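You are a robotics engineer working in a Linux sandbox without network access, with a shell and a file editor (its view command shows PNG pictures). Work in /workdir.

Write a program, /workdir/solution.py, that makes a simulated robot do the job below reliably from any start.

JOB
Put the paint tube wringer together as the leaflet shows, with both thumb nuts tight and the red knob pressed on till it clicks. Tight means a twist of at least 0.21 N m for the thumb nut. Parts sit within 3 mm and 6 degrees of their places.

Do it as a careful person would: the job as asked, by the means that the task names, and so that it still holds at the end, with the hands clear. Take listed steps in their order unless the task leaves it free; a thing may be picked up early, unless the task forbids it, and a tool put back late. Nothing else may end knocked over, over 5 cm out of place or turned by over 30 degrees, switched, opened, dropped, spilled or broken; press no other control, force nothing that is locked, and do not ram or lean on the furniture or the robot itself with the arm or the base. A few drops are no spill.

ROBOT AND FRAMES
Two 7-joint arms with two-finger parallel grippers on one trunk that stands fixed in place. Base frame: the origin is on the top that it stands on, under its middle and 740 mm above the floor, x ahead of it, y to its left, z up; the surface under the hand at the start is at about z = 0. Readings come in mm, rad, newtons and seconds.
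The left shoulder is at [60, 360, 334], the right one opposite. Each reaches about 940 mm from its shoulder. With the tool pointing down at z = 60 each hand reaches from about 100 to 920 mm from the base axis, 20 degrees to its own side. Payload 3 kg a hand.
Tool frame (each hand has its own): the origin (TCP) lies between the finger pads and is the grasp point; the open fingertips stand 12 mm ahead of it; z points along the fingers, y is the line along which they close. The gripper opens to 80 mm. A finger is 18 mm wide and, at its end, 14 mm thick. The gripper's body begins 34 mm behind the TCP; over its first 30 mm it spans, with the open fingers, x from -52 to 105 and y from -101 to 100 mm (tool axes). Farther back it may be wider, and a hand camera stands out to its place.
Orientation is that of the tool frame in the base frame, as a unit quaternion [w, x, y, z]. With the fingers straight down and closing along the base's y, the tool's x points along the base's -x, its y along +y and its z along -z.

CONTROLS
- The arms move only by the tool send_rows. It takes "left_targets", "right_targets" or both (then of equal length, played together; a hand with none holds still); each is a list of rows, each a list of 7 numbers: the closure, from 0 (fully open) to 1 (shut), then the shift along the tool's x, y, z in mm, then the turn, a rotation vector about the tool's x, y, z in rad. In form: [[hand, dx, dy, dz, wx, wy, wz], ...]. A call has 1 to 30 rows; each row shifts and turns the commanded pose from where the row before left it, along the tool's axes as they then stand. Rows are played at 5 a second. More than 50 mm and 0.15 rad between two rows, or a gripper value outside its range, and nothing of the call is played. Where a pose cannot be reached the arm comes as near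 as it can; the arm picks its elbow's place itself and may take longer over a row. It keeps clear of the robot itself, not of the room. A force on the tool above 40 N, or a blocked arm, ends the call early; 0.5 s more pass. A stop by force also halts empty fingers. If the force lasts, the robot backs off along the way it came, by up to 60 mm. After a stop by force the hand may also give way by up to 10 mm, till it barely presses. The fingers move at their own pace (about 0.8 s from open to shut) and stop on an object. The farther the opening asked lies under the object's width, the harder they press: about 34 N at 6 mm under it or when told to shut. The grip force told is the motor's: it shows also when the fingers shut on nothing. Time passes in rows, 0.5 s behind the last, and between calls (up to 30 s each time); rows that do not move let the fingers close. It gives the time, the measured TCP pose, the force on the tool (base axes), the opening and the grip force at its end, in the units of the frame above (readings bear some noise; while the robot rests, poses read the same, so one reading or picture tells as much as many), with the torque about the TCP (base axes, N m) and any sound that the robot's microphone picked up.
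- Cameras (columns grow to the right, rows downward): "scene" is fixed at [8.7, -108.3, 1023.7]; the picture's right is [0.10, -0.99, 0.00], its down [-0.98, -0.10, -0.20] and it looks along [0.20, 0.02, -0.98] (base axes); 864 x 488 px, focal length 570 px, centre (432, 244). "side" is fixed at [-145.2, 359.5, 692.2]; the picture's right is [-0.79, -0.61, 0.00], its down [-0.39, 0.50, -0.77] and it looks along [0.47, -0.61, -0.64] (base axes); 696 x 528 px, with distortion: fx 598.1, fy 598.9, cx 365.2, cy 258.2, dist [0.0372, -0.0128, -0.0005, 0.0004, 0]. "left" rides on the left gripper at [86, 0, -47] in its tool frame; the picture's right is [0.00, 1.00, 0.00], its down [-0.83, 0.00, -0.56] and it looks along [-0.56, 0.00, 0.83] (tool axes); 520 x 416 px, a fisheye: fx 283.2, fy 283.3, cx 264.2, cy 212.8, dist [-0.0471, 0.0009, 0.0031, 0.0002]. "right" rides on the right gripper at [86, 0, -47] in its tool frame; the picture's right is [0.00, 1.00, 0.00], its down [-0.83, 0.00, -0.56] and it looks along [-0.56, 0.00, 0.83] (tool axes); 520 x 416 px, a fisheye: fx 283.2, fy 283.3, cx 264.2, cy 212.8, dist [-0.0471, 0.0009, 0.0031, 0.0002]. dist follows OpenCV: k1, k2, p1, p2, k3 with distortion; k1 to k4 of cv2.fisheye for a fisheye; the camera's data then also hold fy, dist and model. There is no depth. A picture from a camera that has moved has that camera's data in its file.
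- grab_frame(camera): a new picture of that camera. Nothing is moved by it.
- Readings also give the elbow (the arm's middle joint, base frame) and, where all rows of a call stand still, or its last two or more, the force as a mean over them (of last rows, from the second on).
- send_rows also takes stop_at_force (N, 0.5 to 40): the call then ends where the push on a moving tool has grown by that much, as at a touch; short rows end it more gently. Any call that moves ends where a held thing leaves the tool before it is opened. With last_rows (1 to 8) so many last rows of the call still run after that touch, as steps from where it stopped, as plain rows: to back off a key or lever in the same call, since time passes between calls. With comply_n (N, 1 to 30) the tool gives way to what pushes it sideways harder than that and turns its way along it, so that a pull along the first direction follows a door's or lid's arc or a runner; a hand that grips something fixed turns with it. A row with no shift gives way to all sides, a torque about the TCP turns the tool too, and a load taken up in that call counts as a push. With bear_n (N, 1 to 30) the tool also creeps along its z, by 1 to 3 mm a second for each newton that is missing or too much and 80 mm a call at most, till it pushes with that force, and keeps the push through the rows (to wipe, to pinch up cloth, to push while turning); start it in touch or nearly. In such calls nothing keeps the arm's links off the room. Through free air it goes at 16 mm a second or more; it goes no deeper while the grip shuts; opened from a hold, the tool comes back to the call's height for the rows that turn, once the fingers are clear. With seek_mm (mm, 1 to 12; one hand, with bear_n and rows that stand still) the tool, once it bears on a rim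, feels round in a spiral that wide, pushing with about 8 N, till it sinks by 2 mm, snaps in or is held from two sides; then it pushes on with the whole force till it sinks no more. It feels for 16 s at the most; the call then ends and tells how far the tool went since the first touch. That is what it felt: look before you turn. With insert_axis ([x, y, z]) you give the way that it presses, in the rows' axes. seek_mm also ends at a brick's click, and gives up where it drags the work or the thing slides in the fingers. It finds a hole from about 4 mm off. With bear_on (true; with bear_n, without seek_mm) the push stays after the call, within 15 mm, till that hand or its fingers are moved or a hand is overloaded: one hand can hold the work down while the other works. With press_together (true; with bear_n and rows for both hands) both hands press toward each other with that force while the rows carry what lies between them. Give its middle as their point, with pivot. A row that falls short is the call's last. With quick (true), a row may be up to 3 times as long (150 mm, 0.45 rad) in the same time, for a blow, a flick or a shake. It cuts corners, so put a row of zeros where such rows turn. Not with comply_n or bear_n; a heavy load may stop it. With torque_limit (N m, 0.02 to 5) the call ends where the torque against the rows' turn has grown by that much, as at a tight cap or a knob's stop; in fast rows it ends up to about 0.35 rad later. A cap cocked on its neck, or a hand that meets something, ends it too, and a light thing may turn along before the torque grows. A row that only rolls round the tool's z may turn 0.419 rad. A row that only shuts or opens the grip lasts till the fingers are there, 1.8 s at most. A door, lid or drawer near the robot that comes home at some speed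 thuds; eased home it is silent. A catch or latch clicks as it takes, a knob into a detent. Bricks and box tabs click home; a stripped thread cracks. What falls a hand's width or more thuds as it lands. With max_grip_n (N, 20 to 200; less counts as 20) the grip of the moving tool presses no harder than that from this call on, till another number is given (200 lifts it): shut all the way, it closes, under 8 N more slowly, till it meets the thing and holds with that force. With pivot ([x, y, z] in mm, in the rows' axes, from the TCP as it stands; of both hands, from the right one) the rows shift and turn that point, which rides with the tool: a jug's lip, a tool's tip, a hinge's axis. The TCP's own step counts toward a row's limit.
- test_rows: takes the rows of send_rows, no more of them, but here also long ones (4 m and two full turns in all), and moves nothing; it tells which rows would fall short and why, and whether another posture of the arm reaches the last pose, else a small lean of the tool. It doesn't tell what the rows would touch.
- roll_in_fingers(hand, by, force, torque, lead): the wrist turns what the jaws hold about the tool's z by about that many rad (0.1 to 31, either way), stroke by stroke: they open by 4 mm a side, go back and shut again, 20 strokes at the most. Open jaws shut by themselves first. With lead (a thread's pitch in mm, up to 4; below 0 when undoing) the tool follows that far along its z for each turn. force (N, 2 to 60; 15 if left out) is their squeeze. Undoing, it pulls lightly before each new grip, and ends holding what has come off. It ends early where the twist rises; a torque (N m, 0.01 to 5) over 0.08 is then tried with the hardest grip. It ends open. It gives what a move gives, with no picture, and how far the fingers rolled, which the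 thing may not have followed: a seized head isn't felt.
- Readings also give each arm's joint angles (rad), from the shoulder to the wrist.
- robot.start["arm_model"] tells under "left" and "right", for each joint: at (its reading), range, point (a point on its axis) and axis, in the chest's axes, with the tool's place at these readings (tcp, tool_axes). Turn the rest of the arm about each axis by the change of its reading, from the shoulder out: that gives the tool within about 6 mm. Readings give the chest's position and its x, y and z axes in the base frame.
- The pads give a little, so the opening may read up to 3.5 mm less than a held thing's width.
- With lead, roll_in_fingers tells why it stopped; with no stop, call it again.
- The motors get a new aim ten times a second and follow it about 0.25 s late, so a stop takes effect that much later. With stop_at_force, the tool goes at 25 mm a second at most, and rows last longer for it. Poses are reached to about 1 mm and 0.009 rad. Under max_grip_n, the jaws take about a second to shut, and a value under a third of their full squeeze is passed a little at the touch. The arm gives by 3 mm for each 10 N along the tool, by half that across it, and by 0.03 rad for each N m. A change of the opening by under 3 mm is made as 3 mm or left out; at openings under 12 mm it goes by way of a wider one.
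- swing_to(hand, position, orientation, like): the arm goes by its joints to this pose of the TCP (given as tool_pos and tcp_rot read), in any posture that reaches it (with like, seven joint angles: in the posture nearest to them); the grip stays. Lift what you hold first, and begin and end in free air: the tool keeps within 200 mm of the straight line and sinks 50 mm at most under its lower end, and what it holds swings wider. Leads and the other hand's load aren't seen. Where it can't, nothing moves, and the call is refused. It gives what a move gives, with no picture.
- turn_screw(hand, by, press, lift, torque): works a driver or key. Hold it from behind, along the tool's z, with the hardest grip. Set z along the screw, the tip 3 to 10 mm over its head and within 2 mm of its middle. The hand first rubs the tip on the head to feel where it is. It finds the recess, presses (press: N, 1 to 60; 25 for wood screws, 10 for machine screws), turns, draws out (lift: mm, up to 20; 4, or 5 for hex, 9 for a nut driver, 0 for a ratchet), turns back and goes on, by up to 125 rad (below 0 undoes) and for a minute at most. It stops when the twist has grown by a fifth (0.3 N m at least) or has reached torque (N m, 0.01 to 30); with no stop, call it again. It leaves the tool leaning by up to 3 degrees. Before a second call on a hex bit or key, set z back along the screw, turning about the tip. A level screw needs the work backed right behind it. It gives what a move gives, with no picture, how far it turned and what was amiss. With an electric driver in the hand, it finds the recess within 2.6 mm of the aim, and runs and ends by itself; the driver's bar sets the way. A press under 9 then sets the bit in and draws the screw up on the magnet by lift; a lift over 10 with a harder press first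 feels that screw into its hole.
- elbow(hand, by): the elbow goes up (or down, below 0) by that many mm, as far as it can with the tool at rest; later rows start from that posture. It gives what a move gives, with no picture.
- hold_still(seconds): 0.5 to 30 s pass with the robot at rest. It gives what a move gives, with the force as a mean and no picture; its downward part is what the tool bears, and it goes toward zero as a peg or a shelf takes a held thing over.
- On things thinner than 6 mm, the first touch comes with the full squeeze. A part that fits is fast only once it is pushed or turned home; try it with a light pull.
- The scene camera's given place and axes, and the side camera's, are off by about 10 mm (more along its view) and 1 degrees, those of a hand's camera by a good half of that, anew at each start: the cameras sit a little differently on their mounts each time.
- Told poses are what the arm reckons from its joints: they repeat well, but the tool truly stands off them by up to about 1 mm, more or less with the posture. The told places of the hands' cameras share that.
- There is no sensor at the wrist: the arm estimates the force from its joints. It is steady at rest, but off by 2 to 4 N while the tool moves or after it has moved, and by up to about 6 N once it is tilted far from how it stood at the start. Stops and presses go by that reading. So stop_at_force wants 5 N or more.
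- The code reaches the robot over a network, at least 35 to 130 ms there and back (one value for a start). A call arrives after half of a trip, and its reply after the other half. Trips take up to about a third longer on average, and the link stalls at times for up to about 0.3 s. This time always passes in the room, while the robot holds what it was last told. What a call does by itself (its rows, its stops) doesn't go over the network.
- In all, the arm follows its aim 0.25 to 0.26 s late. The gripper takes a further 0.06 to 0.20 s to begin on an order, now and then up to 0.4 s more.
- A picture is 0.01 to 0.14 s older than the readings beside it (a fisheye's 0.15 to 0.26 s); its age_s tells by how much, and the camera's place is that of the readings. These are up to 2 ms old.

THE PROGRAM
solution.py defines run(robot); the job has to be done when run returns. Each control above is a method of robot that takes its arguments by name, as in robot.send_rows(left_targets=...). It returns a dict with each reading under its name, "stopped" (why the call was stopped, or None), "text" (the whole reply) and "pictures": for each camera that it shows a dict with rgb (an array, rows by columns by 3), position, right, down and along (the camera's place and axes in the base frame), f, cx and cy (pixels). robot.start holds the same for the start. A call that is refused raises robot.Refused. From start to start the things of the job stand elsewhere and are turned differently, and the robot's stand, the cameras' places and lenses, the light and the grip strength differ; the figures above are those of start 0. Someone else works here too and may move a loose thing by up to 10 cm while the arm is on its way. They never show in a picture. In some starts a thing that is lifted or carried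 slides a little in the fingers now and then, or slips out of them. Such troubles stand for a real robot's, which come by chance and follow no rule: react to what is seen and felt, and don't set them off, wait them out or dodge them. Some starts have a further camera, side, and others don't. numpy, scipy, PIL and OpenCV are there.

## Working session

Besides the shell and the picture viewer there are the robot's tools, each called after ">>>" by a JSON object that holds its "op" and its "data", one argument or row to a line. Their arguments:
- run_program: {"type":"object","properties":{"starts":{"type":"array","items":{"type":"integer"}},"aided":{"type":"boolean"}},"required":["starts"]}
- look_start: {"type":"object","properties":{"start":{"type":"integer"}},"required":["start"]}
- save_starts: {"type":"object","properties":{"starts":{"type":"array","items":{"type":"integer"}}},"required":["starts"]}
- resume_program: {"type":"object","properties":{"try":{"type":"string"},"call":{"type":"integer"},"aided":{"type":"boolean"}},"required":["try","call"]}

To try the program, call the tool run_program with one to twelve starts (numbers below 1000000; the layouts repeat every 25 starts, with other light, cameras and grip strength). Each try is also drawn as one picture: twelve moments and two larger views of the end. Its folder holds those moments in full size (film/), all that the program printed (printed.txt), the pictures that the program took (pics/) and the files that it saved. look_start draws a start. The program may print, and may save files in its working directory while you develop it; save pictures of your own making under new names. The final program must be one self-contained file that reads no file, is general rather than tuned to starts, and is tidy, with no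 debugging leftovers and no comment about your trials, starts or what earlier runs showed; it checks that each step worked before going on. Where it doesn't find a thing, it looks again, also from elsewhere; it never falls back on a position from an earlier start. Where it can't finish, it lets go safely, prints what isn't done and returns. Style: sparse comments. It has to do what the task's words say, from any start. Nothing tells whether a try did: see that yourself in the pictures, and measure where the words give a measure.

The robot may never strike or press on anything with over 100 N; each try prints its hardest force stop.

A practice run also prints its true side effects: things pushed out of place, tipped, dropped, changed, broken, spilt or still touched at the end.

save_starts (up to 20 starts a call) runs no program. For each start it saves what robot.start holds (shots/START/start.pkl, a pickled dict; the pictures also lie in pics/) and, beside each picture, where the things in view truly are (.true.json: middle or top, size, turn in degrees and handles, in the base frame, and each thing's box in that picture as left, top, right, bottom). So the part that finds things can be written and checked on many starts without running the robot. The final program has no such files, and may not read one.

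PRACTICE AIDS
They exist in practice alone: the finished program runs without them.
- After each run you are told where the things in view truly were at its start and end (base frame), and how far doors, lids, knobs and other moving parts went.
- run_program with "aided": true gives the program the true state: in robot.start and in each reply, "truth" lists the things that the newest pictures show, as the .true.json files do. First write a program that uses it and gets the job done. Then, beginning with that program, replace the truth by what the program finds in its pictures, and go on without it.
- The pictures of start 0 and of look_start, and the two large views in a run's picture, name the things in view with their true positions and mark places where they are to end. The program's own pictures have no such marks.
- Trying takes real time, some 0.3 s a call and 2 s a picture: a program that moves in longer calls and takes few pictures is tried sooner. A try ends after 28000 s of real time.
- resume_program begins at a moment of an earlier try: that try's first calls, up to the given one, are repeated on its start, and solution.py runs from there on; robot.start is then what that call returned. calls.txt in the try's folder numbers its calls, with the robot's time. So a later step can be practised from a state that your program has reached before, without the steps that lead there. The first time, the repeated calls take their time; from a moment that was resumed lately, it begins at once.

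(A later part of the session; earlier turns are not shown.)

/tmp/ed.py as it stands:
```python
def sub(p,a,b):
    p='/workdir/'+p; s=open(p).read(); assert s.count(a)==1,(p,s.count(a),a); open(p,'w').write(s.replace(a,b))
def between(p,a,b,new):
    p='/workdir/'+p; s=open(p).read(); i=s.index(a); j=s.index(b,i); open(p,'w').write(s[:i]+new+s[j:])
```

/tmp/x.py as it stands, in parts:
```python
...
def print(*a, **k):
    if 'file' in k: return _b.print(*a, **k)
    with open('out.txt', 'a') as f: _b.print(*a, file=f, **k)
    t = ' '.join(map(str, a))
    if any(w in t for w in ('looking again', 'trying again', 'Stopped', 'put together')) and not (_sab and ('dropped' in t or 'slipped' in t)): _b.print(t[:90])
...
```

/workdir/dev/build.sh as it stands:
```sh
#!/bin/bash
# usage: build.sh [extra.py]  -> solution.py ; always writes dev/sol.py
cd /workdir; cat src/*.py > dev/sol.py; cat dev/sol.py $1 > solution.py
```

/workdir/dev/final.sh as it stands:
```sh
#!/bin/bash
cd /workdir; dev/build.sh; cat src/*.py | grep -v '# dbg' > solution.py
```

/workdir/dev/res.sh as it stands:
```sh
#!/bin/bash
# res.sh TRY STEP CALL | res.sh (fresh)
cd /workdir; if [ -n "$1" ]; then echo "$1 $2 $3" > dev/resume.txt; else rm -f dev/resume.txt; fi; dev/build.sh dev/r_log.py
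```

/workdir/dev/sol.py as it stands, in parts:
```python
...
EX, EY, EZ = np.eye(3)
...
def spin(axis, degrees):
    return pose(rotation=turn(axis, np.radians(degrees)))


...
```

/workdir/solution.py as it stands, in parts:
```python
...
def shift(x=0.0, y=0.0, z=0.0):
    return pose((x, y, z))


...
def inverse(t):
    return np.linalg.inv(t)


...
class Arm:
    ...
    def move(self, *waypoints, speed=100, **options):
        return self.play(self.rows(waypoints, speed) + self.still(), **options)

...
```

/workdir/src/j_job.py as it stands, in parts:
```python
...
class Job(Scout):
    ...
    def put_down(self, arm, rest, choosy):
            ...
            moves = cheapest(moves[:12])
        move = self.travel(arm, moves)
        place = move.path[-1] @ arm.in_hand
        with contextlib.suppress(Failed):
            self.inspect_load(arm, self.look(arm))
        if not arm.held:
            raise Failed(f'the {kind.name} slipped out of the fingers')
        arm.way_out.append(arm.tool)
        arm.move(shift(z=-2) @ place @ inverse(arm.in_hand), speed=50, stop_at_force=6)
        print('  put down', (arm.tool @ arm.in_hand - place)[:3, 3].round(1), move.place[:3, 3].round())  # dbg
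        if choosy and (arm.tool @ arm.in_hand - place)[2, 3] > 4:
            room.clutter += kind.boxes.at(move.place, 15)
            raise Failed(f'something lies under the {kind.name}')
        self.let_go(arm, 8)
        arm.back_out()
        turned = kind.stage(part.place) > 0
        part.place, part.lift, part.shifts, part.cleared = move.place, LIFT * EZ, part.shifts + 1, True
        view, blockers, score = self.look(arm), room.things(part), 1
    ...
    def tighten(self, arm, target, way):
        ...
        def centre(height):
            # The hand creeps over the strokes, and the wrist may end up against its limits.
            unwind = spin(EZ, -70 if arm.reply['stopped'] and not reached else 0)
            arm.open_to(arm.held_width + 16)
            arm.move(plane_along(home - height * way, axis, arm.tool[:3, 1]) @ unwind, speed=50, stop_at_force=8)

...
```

```bash
cd /workdir && grep -E 'roll|touch|seek' runs/043_start42/out.txt | cut -c1-190;  grep -A1 -E '^(31[3-9]|32[0-9]|33[0-9]) ' runs/043_start42/log.txt | grep -v '^--' | sed -E 's/right_//g; s/\| elbow[^|]*//; s/\| mean force[^|]*//; s/\| moment[^|]*//;s/\| tcp_rot[^|]*//' | cut -c1-330 | sed -E 's/^([0-9]+ send_rows).*/\1/'
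```

```text
  touch: [-0.1  0.7  6.5] [1.  0.4 0.9]
  roll: {'by': 31, 'lead': 1.0, 'torque': 0.25} [ 328.5 -308.4  119.3] [ 2.878 -0.443  2.049] 5.934 None
  roll: {'by': 31, 'lead': 1.0, 'torque': 0.25} [ 327.3 -307.9  118. ] [ 2.864 -0.45   2.066] 5.969 None
  roll: {'by': 31, 'lead': 1.0, 'torque': 0.25} [ 327.5 -307.3  115.2] [ 2.878 -0.445  2.046] 8.36 None
  roll: {'by': 31, 'lead': 1.0, 'torque': 0.25} [ 327.2 -311.7  114.7] [ 2.878 -0.447  2.053] 0.035 the arm has no room for the strokes
  roll: {'by': 31, 'lead': 1.0, 'torque': 0.25} [ 327.8 -304.2  114.5] [ 2.871 -0.435  1.602] 16.406 None
  roll: {'by': 31, 'lead': 1.0, 'torque': 0.25} [ 327.3 -306.   116.7] [ 2.878 -0.445  2.044] 6.126 None
  roll: {'by': 31, 'lead': 1.0, 'torque': 0.25} [ 327.  -305.1  116.1] [ 2.251 -0.583 -0.281] 0.035 the twist at the wrist rose to the torque asked for
  roll: {'by': 1.2, 'force': 60, 'torque': 0.42} [ 327.  -305.1  114.5] [ 2.328 -0.546 -0.159] 0.017 the twist at the wrist rose to the torque asked for
  touch: [-0.5 -0.  10.4] [-0.4  0.6 -0.2]
  seek: [-1.   0.6  5.6] stopped in row 10 (right hand): it sank and bears again, or is held from two sides; the commanded pose is now the measured one
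  roll: {'by': 31, 'lead': 1.0, 'torque': 0.25} [ 292.8 -394.8  117.3] [ 2.754 -0.419  2.059] 10.455 None
  roll: {'by': 31, 'lead': 1.0, 'torque': 0.25} [ 293.2 -395.   114.2] [ 2.817 -0.405  1.651] 15.359 None
  roll: {'by': 31, 'lead': 1.0, 'torque': 0.25} [ 292.9 -394.8  116.1] [ 2.457 -0.463  0.654] 11.729 the twist at the wrist rose to the torque asked for
  roll: {'by': 1.2, 'force': 60, 'torque': 0.42} [ 293.1 -395.   114.4] [ 2.527 -0.447  1.934] 1.204 None
  roll: {'by': 1.2, 'force': 60, 'torque': 0.33} [ 293.1 -394.8  114.3] [ 2.152 -0.588  1.332] 0.0 the twist at the wrist rose to the torque asked for
313 roll_in_fingers {'hand': 'right', 'by': 31, 'lead': 1.0, 'torque': 0.25} 
    clock: 520.3 | tool_pos: [328.5, -308.4, 119.3] | wrist_force: [0.0, 0.9, -0.6] | gripper_width: 42.9 | finger_force: 0.1 | joint angles: [-0.485, 0.152, 0.759, 2.59, 2.878, -0.443, 2.049] | fingers rolled: 5.934 | strokes: 9
314 send_rows
    clock: 521.3 | tool_pos: [328.5, -308.4, 119.3] | wrist_force: [-0.1, 1.1, -0.5] | gripper_width: 42.9 | finger_force: 0.1 | joint angles: [-0.485, 0.152, 0.759, 2.59, 2.878, -0.443, 2.049] | right joints allow a turn about the tool's z of: [0.0, -6.283]
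315 send_rows
    clock: 522.1 | tool_pos: [328.5, -308.4, 119.3] | wrist_force: [0.0, 1.0, -0.6] | gripper_width: 42.9 | finger_force: 0.1 | joint angles: [-0.485, 0.152, 0.759, 2.59, 2.878, -0.443, 2.049] | right hand out of reach, approached as far as the arm can: row 1 (row 1: joint 5, 7 at its end (1 is at the shoulder); short by 6.0 mm 
316 roll_in_fingers {'hand': 'right', 'by': 31, 'lead': 1.0, 'torque': 0.25} 
    clock: 582.9 | tool_pos: [327.3, -307.9, 118.0] | wrist_force: [-0.3, 0.9, -0.2] | gripper_width: 43.4 | finger_force: 0.2 | joint angles: [-0.501, 0.166, 0.778, 2.587, 2.864, -0.45, 2.066] | fingers rolled: 5.969 | strokes: 8
317 send_rows
    clock: 583.8 | tool_pos: [327.3, -307.9, 118.0] | wrist_force: [-0.2, 0.9, -0.2] | gripper_width: 43.4 | finger_force: 0.0 | joint angles: [-0.501, 0.166, 0.778, 2.587, 2.864, -0.45, 2.066] | right joints allow a turn about the tool's z of: [0.0, -6.283]
318 send_rows
    clock: 584.6 | tool_pos: [327.3, -307.9, 118.0] | wrist_force: [-0.3, 0.9, -0.2] | gripper_width: 43.4 | finger_force: 0.1 | joint angles: [-0.501, 0.166, 0.778, 2.587, 2.864, -0.45, 2.066] | right hand out of reach, approached as far as the arm can: row 1 (row 1: joint 5, 7 at its end (1 is at the shoulder); short by 5.0 mm
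319 roll_in_fingers {'hand': 'right', 'by': 31, 'lead': 1.0, 'torque': 0.25} 
    clock: 652.9 | tool_pos: [327.5, -307.3, 115.2] | wrist_force: [-0.7, 0.8, -0.6] | gripper_width: 42.7 | finger_force: 0.0 | joint angles: [-0.408, 0.169, 0.686, 2.581, 2.878, -0.445, 2.046] | fingers rolled: 8.36 | strokes: 8
320 send_rows
    clock: 653.9 | tool_pos: [327.5, -307.3, 115.2] | wrist_force: [-0.7, 0.8, -0.5] | gripper_width: 42.7 | finger_force: 0.1 | joint angles: [-0.408, 0.169, 0.686, 2.581, 2.878, -0.445, 2.046] | right joints allow a turn about the tool's z of: [0.0, -6.283]
321 send_rows
    clock: 654.7 | tool_pos: [327.5, -307.3, 115.2] | wrist_force: [-0.6, 0.9, -0.6] | gripper_width: 42.7 | finger_force: 0.1 | joint angles: [-0.408, 0.169, 0.686, 2.581, 2.878, -0.445, 2.046] | right hand out of reach, approached as far as the arm can: row 1 (row 1: joint 5, 7 at its end (1 is at the shoulder); short by 5.0 m
322 roll_in_fingers {'hand': 'right', 'by': 31, 'lead': 1.0, 'torque': 0.25} 
    clock: 689.3 | tool_pos: [327.2, -311.7, 114.7] | wrist_force: [-1.2, 3.6, -1.3] | gripper_width: 27.3 | finger_force: 16.8 | joint angles: [-0.471, 0.175, 0.726, 2.583, 2.878, -0.447, 2.053] | fingers rolled: 0.035 | strokes: 5 | stopped: the arm has no room for the strokes
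323 send_rows
    clock: 690.8 | tool_pos: [327.2, -311.8, 114.6] | wrist_force: [0.1, 0.1, -1.3] | gripper_width: 43.0 | finger_force: 0.0 | joint angles: [-0.473, 0.175, 0.73, 2.583, 2.876, -0.447, 2.054] | right joints allow a turn about the tool's z of: [0.0, -6.283]
324 send_rows
    clock: 694.6 | tool_pos: [327.2, -304.0, 117.7] | wrist_force: [-0.1, -0.9, -1.6] | gripper_width: 43.0 | finger_force: 0.0 | joint angles: [-0.733, 0.216, 1.077, 2.609, 2.688, -0.463, 1.096] | right joints allow a turn about the tool's z of: [1.047, -5.236]
325 roll_in_fingers {'hand': 'right', 'by': 31, 'lead': 1.0, 'torque': 0.25} 
    clock: 757.7 | tool_pos: [327.8, -304.2, 114.5] | wrist_force: [1.1, -0.4, -0.7] | gripper_width: 43.3 | finger_force: 0.1 | joint angles: [-0.339, 0.161, 0.637, 2.585, 2.871, -0.435, 1.602] | fingers rolled: 16.406 | strokes: 6
326 send_rows
    clock: 758.5 | tool_pos: [327.8, -304.2, 114.5] | wrist_force: [1.0, -0.4, -0.7] | gripper_width: 43.3 | finger_force: 0.0 | joint angles: [-0.339, 0.161, 0.637, 2.585, 2.871, -0.435, 1.602] | right joints allow a turn about the tool's z of: [0.349, -5.934]
327 send_rows
    clock: 759.5 | tool_pos: [326.9, -304.5, 117.3] | wrist_force: [0.6, -0.5, -1.1] | gripper_width: 43.3 | finger_force: 0.0 | joint angles: [-0.429, 0.157, 0.721, 2.588, 2.876, -0.443, 1.588] | right joints allow a turn about the tool's z of: [0.349, -5.934]
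328 roll_in_fingers {'hand': 'right', 'by': 31, 'lead': 1.0, 'torque': 0.25} 
    clock: 827.2 | tool_pos: [327.3, -306.0, 116.7] | wrist_force: [-0.2, -1.1, -0.9] | gripper_width: 42.3 | finger_force: 0.0 | joint angles: [-0.473, 0.166, 0.752, 2.585, 2.878, -0.445, 2.044] | fingers rolled: 6.126 | strokes: 9
329 send_rows
    clock: 828.1 | tool_pos: [327.3, -306.0, 116.7] | wrist_force: [-0.2, -1.1, -0.9] | gripper_width: 42.3 | finger_force: 0.0 | joint angles: [-0.473, 0.166, 0.752, 2.585, 2.878, -0.445, 2.044] | right joints allow a turn about the tool's z of: [0.0, -6.283]
330 send_rows
    clock: 829.0 | tool_pos: [327.3, -306.0, 116.7] | wrist_force: [-0.2, -1.1, -0.9] | gripper_width: 42.3 | finger_force: 0.1 | joint angles: [-0.473, 0.166, 0.752, 2.585, 2.878, -0.445, 2.044] | right hand out of reach, approached as far as the arm can: row 1 (row 1: joint 5, 7 at its end (1 is at the shoulder); short by 3.0 
331 roll_in_fingers {'hand': 'right', 'by': 31, 'lead': 1.0, 'torque': 0.25} 
    clock: 850.6 | tool_pos: [327.0, -305.1, 116.1] | wrist_force: [0.3, 0.7, 0.5] | gripper_width: 42.6 | finger_force: 0.0 | joint angles: [-1.005, 0.442, 1.438, 2.683, 2.251, -0.583, -0.281] | fingers rolled: 0.035 | strokes: 2 | stopped: the twist at the wrist rose to the torque asked for
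332 send_rows
    clock: 851.4 | tool_pos: [326.9, -305.1, 116.1] | wrist_force: [0.3, 0.7, 0.4] | gripper_width: 42.6 | finger_force: 0.0 | joint angles: [-1.005, 0.442, 1.438, 2.683, 2.251, -0.583, -0.281] | right joints allow a turn about the tool's z of: [2.967, -3.316]
333 send_rows
    clock: 852.4 | tool_pos: [326.9, -304.8, 114.5] | wrist_force: [0.5, -0.3, 0.5] | gripper_width: 42.6 | finger_force: 0.1 | joint angles: [-0.977, 0.407, 1.417, 2.684, 2.269, -0.553, -0.286] | right joints allow a turn about the tool's z of: [2.967, -3.316]
334 roll_in_fingers {'hand': 'right', 'by': 1.2, 'force': 60, 'torque': 0.42} 
    clock: 865.8 | tool_pos: [327.0, -305.1, 114.5] | wrist_force: [0.7, 0.6, -0.3] | gripper_width: 42.0 | finger_force: 0.2 | joint angles: [-0.948, 0.384, 1.372, 2.665, 2.328, -0.546, -0.159] | fingers rolled: 0.017 | strokes: 2 | stopped: the twist at the wrist rose to the torque asked for
335 send_rows
    clock: 871.6 | tool_pos: [326.6, -304.9, 129.7] | wrist_force: [0.5, -1.0, -0.6] | gripper_width: 42.0 | finger_force: 0.0 | joint angles: [-0.675, 0.129, 0.969, 2.599, 2.878, -0.464, 1.314] | right joints allow a turn about the tool's z of: [0.698, -5.585]
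336 send_rows
    clock: 873.0 | tool_pos: [326.4, -304.8, 143.8] | wrist_force: [0.5, 1.4, -0.8] | gripper_width: 42.0 | finger_force: 0.1 | joint angles: [-0.909, 0.126, 1.206, 2.588, 2.876, -0.52, 1.312] | right joints allow a turn about the tool's z of: [0.698, -5.236]
337 swing_to orientation': [0.10929075194217937, 0.9815697307722333, -0.021693079612135072, 0.155260443991958], 'like': [-0.7038170254807096, -0.14010250273995684, 1.2199847150125218, 2.699854267104406, 2.547704967259944, -0.3956108002510964, 1.1080336293364694]} 
    clock: 874.7 | tool_pos: [356.9, -323.2, 165.8] | wrist_force: [-1.5, 1.2, -1.4] | gripper_width: 42.0 | finger_force: 0.0 | joint angles: [-0.668, -0.131, 1.187, 2.702, 2.529, -0.398, 1.126] 
338 swing_to 19122375], 'orientation': [0.27439915842892204, 0.8446460943048545, 0.3892852726092781, 0.244407556672404], 'like': [-0.4935150785961386, -0.6270919855682306, 0.9444839260999903, 2.99687, 1.9475868806517393, -0.07239337302023123, 0.7954098070242666]} 
    clock: 876.3 | tool_pos: [389.8, -407.5, 245.1] | wrist_force: [0.9, -1.4, -0.7] | gripper_width: 42.0 | finger_force: 0.1 | joint angles: [-0.501, -0.639, 0.949, 3.0, 1.948, -0.058, 0.792] 
339 swing_to , 'orientation': [0.11928916194623213, 0.7157061969566237, 0.619859163691025, 0.2988467042955552], 'like': [-0.8725051013560794, -0.8537288714299764, 0.2635453676357727, 2.9237734278849765, 0.9967731663566812, 0.9198938285889301, 0.4691648518742022]} 
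    clock: 878.6 | tool_pos: [377.0, -504.7, 321.8] | wrist_force: [-0.7, -0.7, 0.0] | gripper_width: 42.0 | finger_force: 0.0 | joint angles: [-0.883, -0.855, 0.271, 2.923, 1.007, 0.923, 0.461] 
```

```bash
cd /workdir && python3 - <<'EOF'
import sys; sys.path.insert(0,'/tmp')
from ed import *
sub('src/j_job.py',"spin(EZ, -70 if arm.reply['stopped'] and not reached else 0)","spin(EZ, 0 if reached else -70)")
sub('src/j_job.py',"and the wrist may end up against its limits.","and the wrist ends them against its limits.")
EOF
dev/res.sh 042_start42 5 "280 5 7"
```

```text
(no output)
```

>>> {"op": "resume_program", "data": {
  "try": "042_start42",
  "call": 280,
  "aided": true
}}

```text
start 42: the program ran to its end; ended at 974 s after 123 calls; force stops 0; side effects: none; picture: runs/044_start42/film.png
truly, at the start (base frame, mm): long axle roller middle [206.0, -178.0, 24.0], turned -29.0 degrees; short axle roller middle [161.0, -143.0, 24.0], turned -29.0 degrees; brass pressure block middle [266.0, -592.0, 9.0], turned -161.0 degrees; brass pressure block middle [228.0, -268.0, 9.0], turned 7.0 degrees; bridge plate middle [386.0, -579.0, 4.0], turned -95.0 degrees; tube guide middle [396.0, -432.0, 8.0], turned -122.0 degrees; thumb nut middle [169.0, -596.0, 8.0], turned 57.0 degrees; thumb nut middle [171.0, -464.0, 8.0], turned -62.0 degrees; red hand knob middle [399.0, -220.0, 29.0], turned 128.0 degrees; wringer leaflet middle [581.0, -421.0, 133.0], turned -81.0 degrees; wheel chock middle [391.0, -210.0, 12.0], turned -52.0 degrees
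truly, at the end (base frame, mm): long axle roller middle [310.0, -359.0, 44.0], turned 0.0 degrees; brass pressure block middle [310.0, -395.0, 81.0], turned 90.0 degrees; bridge plate middle [311.0, -350.0, 95.0], turned 90.0 degrees; tube guide middle [396.0, -432.0, 8.0], turned -122.0 degrees; thumb nut middle [327.0, -305.0, 106.0], turned 125.0 degrees; thumb nut middle [293.0, -395.0, 106.0], turned -2.0 degrees; red hand knob middle [399.0, -220.0, 29.0], turned 128.0 degrees; mold board middle [310.0, 580.0, 45.0], turned -90.0 degrees; green funnel middle [390.0, 767.0, 27.0], turned -90.0 degrees; pink mold half middle [306.0, 408.0, 13.0], turned -87.0 degrees; long mold wall middle [236.0, 767.0, 24.0], turned -90.0 degrees
```

```bash
cd /workdir && grep -E 'roll|touch|seek' runs/044_start42/out.txt | cut -c1-190; grep -c 'out of reach' runs/044_start42/log.txt; dev/res.sh 041_start46 6 "381 6 7"
```

```text
  touch: [ 0.5  0.2 11.2] [1.  0.7 1.3]
  seek: [-1.   0.2  5.6] stopped in row 10 (right hand): it sank and bears again, or is held from two sides; the commanded pose is now the measured one
  roll: {'by': 31, 'lead': 1.0, 'torque': 0.25} [ 327.2 -304.9  117.2] [ 2.878 -0.452  1.651] 16.581 None
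  roll: {'by': 31, 'lead': 1.0, 'torque': 0.25} [ 327.  -304.4  112.7] [ 2.873 -0.435  1.682] 16.93 None
  roll: {'by': 31, 'lead': 1.0, 'torque': 0.25} [ 327.3 -304.6  115.6] [ 2.538 -0.478  0.407] 4.433 the twist at the wrist rose to the torque asked for
  roll: {'by': 1.2, 'force': 60, 'torque': 0.42} [ 327.3 -304.6  114.8] [ 2.573 -0.468  0.517] 0.017 the twist at the wrist rose to the torque asked for
  touch: [-0.5 -0.2  7.5] [ 0.3 -0.7  0.4]
  roll: {'by': 31, 'lead': 1.0, 'torque': 0.25} [ 293.5 -395.1  117.5] [ 2.869 -0.405  1.613] 17.628 None
  roll: {'by': 31, 'lead': 1.0, 'torque': 0.25} [ 293.  -396.   113.2] [ 2.875 -0.396  2.047] 13.788 None
  roll: {'by': 31, 'lead': 1.0, 'torque': 0.25} [ 293.1 -394.9  114.6] [ 2.506 -0.438  1.133] 6.318 the twist at the wrist rose to the torque asked for
  roll: {'by': 1.2, 'force': 60, 'torque': 0.42} [ 292.7 -394.2  113. ] [ 2.52  -0.443  1.435] 1.204 None
  roll: {'by': 1.2, 'force': 60, 'torque': 0.33} [ 292.5 -394.   113. ] [ 2.513 -0.447  1.464] 0.017 the twist at the wrist rose to the torque asked for
0
```

>>> {"op": "resume_program", "data": {
  "try": "041_start46",
  "call": 381,
  "aided": true
}}

```text
start 46: the program ran to its end; ended at 1096 s after 86 calls; force stops 1, the hardest at 40 N; side effects: none; picture: runs/045_start46/film.png
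truly, at the start (base frame, mm): long axle roller middle [213.0, -277.0, 24.0], turned -21.0 degrees; short axle roller middle [164.0, -248.0, 24.0], turned -21.0 degrees; brass pressure block middle [141.0, -155.0, 9.0], turned 84.0 degrees; brass pressure block middle [355.0, -338.0, 9.0], turned 43.0 degrees; bridge plate middle [241.0, -649.0, 4.0], turned -110.0 degrees; tube guide middle [341.0, -578.0, 8.0], turned 168.0 degrees; thumb nut middle [39.0, -603.0, 8.0], turned 166.0 degrees; thumb nut middle [331.0, -384.0, 8.0], turned -4.0 degrees; red hand knob middle [306.0, -228.0, 29.0], turned 86.0 degrees; wringer leaflet middle [495.0, -486.0, 133.0], turned -89.0 degrees; wheel chock middle [307.0, -215.0, 12.0], turned -94.0 degrees
truly, at the end (base frame, mm): long axle roller middle [260.0, -409.0, 44.0], turned 180.0 degrees; short axle roller middle [260.0, -401.0, 67.0], turned 0.0 degrees; brass pressure block middle [260.0, -355.0, 81.0], turned 90.0 degrees; brass pressure block middle [260.0, -445.0, 81.0], turned 90.0 degrees; bridge plate middle [260.0, -400.0, 95.0], turned -90.0 degrees; tube guide middle [341.0, -578.0, 8.0], turned 168.0 degrees; thumb nut middle [277.0, -355.0, 106.0], turned -96.0 degrees; thumb nut middle [243.0, -445.0, 106.0], turned -71.0 degrees; red hand knob middle [306.0, -228.0, 29.0], turned 86.0 degrees; wringer leaflet middle [495.0, -486.0, 133.0], turned -89.0 degrees
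```

```bash
cd /workdir && cat runs/045_start46/out.txt | cut -c1-190; grep -c 'out of reach' runs/045_start46/log.txt
```

```text
[step 6 call 382 cpu 0] thumb nut right shift 15.5 at 804.2
#0   above: 0.78 [ 0.59 -0.63  0.   -0.    0.    0.  ]
#1   down: 0.33 [-0.31  0.01  0.71  0.    0.   -0.  ]
#2   in hand: 0.69/0.69  in hand: 0.69/0.71 [-0.1 -0.4  1. ] [-0.1  0.3 -0. ]  put down [ 0.2 -0.1  0.1] [ 225. -596.    0.]
#3   lies: 0.81 [-0.13  0.25  0.01 -0.    0.    0.  ]
thumb nut right direct 8.2 at 850.0
#4   above: 0.84 [-0.31  0.59  0.01  0.    0.    0.  ]
#5   down: 0.65 [-0.04 -0.54  0.82  0.    0.   -0.  ]
#6   in hand: 0.78/0.79 [-0.5  0.7 -0.1] [ 0.   0.5 -0. ]  frame: 0.61 [ 0.2 -0.2  0.1]
#7   in hand: 0.75/0.75  in hand: 0.75/0.75 [-0.7  0.6  0.2] [-0.1  0.8  0. ]  frame: 0.60 [0.1 0.2 0.2]
  touch: [-0.1  0.7 10.2] [-1.3 -1.4 -0.2]
  seek: [-0.5  0.5  6.3] stops so far: 1, the hardest at 40 N | stopped in row 10 (right hand): it sank and bears again, or is held from two sides; the commanded pose is now the measured one
  roll: {'by': 31, 'lead': 1.0, 'torque': 0.25} [ 244.3 -444.7  117.8] [-2.194 -0.574  1.641] 18.675 None
  roll: {'by': 31, 'lead': 1.0, 'torque': 0.25} [ 243.6 -445.   118.2] [-2.224 -0.576  1.627] 16.93 None
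  roll: {'by': 31, 'lead': 1.0, 'torque': 0.25} [ 243.3 -445.1  117.7] [-2.615 -0.419 -0.344] 2.81 the twist at the wrist rose to the torque asked for
  roll: {'by': 1.2, 'force': 60, 'torque': 0.42} [ 243.2 -445.1  114.7] [-2.419 -0.471 -0.459] 1.204 None
  roll: {'by': 1.2, 'force': 60, 'torque': 0.33} [ 243.3 -444.9  116.5] [-2.869 -0.398 -0.796] 0.541 the twist at the wrist rose to the torque asked for
0
```

```bash
cd /workdir && grep -n -m1 -B7 'stops so far' runs/045_start46/log.txt | sed -E 's/right_//g; s/\| mean force[^|]*//; s/\| moment[^|]*//' | cut -c1-620; echo; grep -m1 -B5 -A3 'passed its limit' runs/041_start36/log.txt | sed -E 's/right_//g; s/\| mean force[^|]*//; s/\| moment[^|]*//' | cut -c1-560; for d in 031_start16 032_start8 038_start17; do echo $d; grep -m1 -B1 'passed its limit' runs/$d/log.txt | cut -c1-60,200-330; done
```

```text
1-382 hold_still {'seconds': 0.5} 
2:    clock: 785.2 | tool_pos: [277.2, -355.1, 116.7] | tcp_rot: [0.003, 0.049, 0.999, -0.003] | wrist_force: [-0.9, -0.5, -0.7] | gripper_width: 43.2 | finger_force: 0.0 | joint angles: [-1.639, -0.485, 1.389, 2.889, -2.15, -0.572, 2.061] | elbow: [150.1, -231.2, 620.0] | stops so far: 1, the hardest at 40 N

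70 hold_still {'seconds': 0.5} 
    clock: 153.3 | tool_pos: [414.8, -518.6, 64.2] | tcp_rot: [0.126, 0.497, 0.856, -0.071] | wrist_force: [0.7, 0.0, -1.1] | gripper_width: 55.2 | finger_force: 37.3 | joint angles: [0.232, 0.443, -0.616, 2.346, -2.861, -0.213, -2.667] | elbow: [261.8, -360.9, 590.8] | head pan, tilt: [-0.651, 1.087]
71 grab_frame {'camera': 'right'} 
    taken
72 send_rows 77123e-05, -0.07815195312430724, -0.0025547903322764224], [1.0, 5.741035839286042, 0.3036801745030857, 7.330415118117912, -7.813656044981522e-05, -0.07815195312430707, -0.0025547903322763314], [1.0, 0.0, 0.0, 0.0, 0.0, 0.0, 0.0]], 'stop_at_force': 6} 
    clock: 156.7 | tool_pos: [415.4, -516.3, 24.7] | tcp_rot: [0.262, 0.472, 0.828, -0.153] | wrist_force: [-0.6, -0.2, 2.7] | gripper_width: 55.2 | finger_force: 37.0 | joint angles: [0.522, 0.538, -0.775, 2.519, -2.51, 0.202, -2.855] | elbow: [272.9, -304.1, 575.0] | right joints allow a turn about the tool's z of: [5.585, -1.222] | head pan, tilt: [-0.651, 1.087] | stops so far: 1, the hardest at 40 N | stopped in row 5 (right hand): the force on the tool passed its limit at 40 N (the readings are from after the stop); the commanded pose is now the me
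73 send_rows {'targets': [[0.1975, 0.0, 0.0, 0.0, 0.0, 0.0, 0.0]]} 
    clock: 157.6 | tool_pos: [415.4, -516.3, 24.6] | tcp_rot: [0.262, 0.473, 0.827, -0.153] | wrist_force: [-0.4, 0.8, 1.3] | gripper_width: 64.3 | finger_force: 0.0 | joint angles: [0.522, 0.538, -0.777, 2.519, -2.51, 0.202, -2.855] | elbow: [272.9, -304.1, 575.0] | right joints allow a turn about the tool's z of: [5.585, -1.222] | head pan, tilt: [-0.651, 1.087] | stops so far: 1, the hardest at 40 N
74 send_rows {'targets': [[0.1975, 0.0, 0.0, 0.0, 0.0, 0.0, 0.0], [0.1975, 0.0, 0.0, 0.0, 0.0, 0.0, 0.0]]} 
031_start16
100 swing_to tation': [-0.04784094637469482, 0.8126635612779.2874761311510934, -0.06982183841461487, -0.016192986531281213]} 
    clock: 196.0 | right_tool_pos: [311.5, -354.9, 124.3] | idth: 26.4 | right_finger_force: 26.6 | right_joint angles: [1.662, 0.136, -2.016, 2.84, -2.304, -0.379, 0.401] | right_elbow: [132
032_start8
733 send_rows 0.0004140150300912656, -0.0343872119422876, -01, -0.0004455595821364826], [1.0, 0.0, 0.0, 0.0, 0.0, 0.0, 0.0]]} 
    clock: 1486.5 | right_tool_pos: [315.8, -350.4, 51.8] | th: 45.9 | right_finger_force: 37.1 | right_joint angles: [0.398, 0.428, -0.597, 2.583, 0.733, 1.257, -2.194] | right_elbow: [256.0
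038_start17
243 send_rows 28857906717e-17, -2.5907536735120583e-19], [1.0.0, 0.0, 0.0, 0.0, 0.0, 0.0]], 'bear_n': 8, 'stop_at_force': 15} 
    clock: 401.6 | right_tool_pos: [428.7, -354.8, 34.8] | rdth: 0.0 | right_finger_force: 0.0 | right_joint angles: [2.318, -0.417, -2.423, 2.59, -0.583, 0.581, 0.435] | right_elbow: [225.0,
```

```bash
cd /workdir && sed -n 12,30p runs/041_start36/out.txt | cut -c1-230; cat runs/04[12]*/out.txt runs/034*/out.txt | grep 'put down \[' | sed -E 's/.*(\[[^]]*\] \[[^]]*\])  put down (\[[^]]*\]).*/\1 \2/' | python3 -c "
import sys,re
import numpy as np
L=[]
for l in sys.stdin:
    v=[float(x) for x in re.findall(r'-?\d+\.\d*',l)]
    if len(v)==9: L.append((round(np.linalg.norm(v[3:6]),1),round(np.linalg.norm(v[:3]),1),v[8]))
print(len(L)); print(sorted(L)[::-1][:15])"
```

```text
thumb nut [(0.83, 145.0, -778.0)]
[step 0 call 41 cpu 59] hemmed red knob 14.6 []
hemmed tube guide inf 18.1
#10 tube guide right shift 18.1 at 130.2
  above: 0.84 [ 1.11 -0.82  0.25 -0.    0.   -0.  ]
#11   down: 0.83 [ 1.01 -0.09  0.42  0.    0.   -0.  ]
R R R #12   in hand: 0.63/0.63  in hand: 0.63/0.82 [ 8.  -1.2  6. ] [ 0.1 22.3  0.4]  put down [0.1 0.2 3.5] [ 425. -536.    0.]
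#13   lies: 0.91 [-4.54 -1.75  0.27 -0.    0.    0.03]
hemmed brass block 13.7 []
hemmed brass block 14.1 []
#14 long roller right direct 7.6 at 180.2
  above: 0.81 [ 0.39  0.15 -0.1   0.   -0.    0.01]
#15   down: 0.66 [-0.7  -0.36  0.59  0.    0.   -0.  ]
#16   in hand: 0.84/0.88 [ 0.7 -0.3 -0.4] [-0.   0.7 -0. ]  frame: 0.73 [ 0.6 -0.3  0.8]
#17   in hand: 0.82/0.88 [-1.5 -0.2  0.1] [-0.   0.7 -0.1]  frame: 0.72 [ 0.5 -0.1  0.7]
  in: False [-0.   1.1 -0.4] [ 1.1 -1.5  0.2]
#18   seated: 0.77 1 [0.7 0.4 4.7] 6.1
#19 #20 #21   seated: 0.75 4 [ 1.2  0.4 -0.5] 0.4
[step 1 call 141 cpu 114] #22 short roller right direct 4.8 at 268.6
93
[(np.float64(22.3), np.float64(10.1), 3.5), (np.float64(9.3), np.float64(2.8), -0.5), (np.float64(7.2), np.float64(3.6), -1.1), (np.float64(3.5), np.float64(0.9), -0.6), (np.float64(2.5), np.float64(0.8), 0.1), (np.float64(2.4), np.float64(2.1), -1.0), (np.float64(2.4), np.float64(1.1), 0.2), (np.float64(2.4), np.float64(1.0), 0.2), (np.float64(2.2), np.float64(0.7), 0.3), (np.float64(2.1), np.float64(1.1), 0.9), (np.float64(1.9), np.float64(1.4), 0.6), (np.float64(1.9), np.float64(1.3), 0.3), (np.float64(1.9), np.float64(0.7), 0.3), (np.float64(1.8), np.float64(3.1), 0.7), (np.float64(1.8), np.float64(0.5), -0.1)]
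```

```bash
cd /workdir && python3 - <<'EOF'
import sys; sys.path.insert(0,'/tmp')
from ed import *
sub('src/j_job.py',"""        arm.move(shift(z=-2) @ place @ inverse(arm.in_hand), speed=50, stop_at_force=6)
""","""        down = place @ inverse(arm.in_hand)
        arm.move(shift(z=40) @ down, shift(z=-2) @ down, speed=50, stop_at_force=6)
""")
EOF
rm -f dev/resume.txt; dev/final.sh; python3 /tmp/unused.py; awk 'length>120' solution.py; grep -nE 'dbg|truth|open\(|pickle|import ' solution.py; grep -n 'print' solution.py; md5sum solution.py; cp solution.py /tmp/final_v1.py
```

```text
unused def run
2:import contextlib
3:import copy
4:from itertools import product
6:import cv2
7:import numpy as np
8:from scipy.linalg import block_diag
9:from scipy.spatial.transform import Rotation
1916:                print(f'{trouble}; trying again')
2072:                print(f'{trouble}; looking again')
2084:        print('The wringer is put together.')
2086:        print(f'Stopped, since {trouble}. Not done:', ', '.join(kind.name for kind, _ in steps))
930d5c4621c7393eebbcb333e1b02376  solution.py
```

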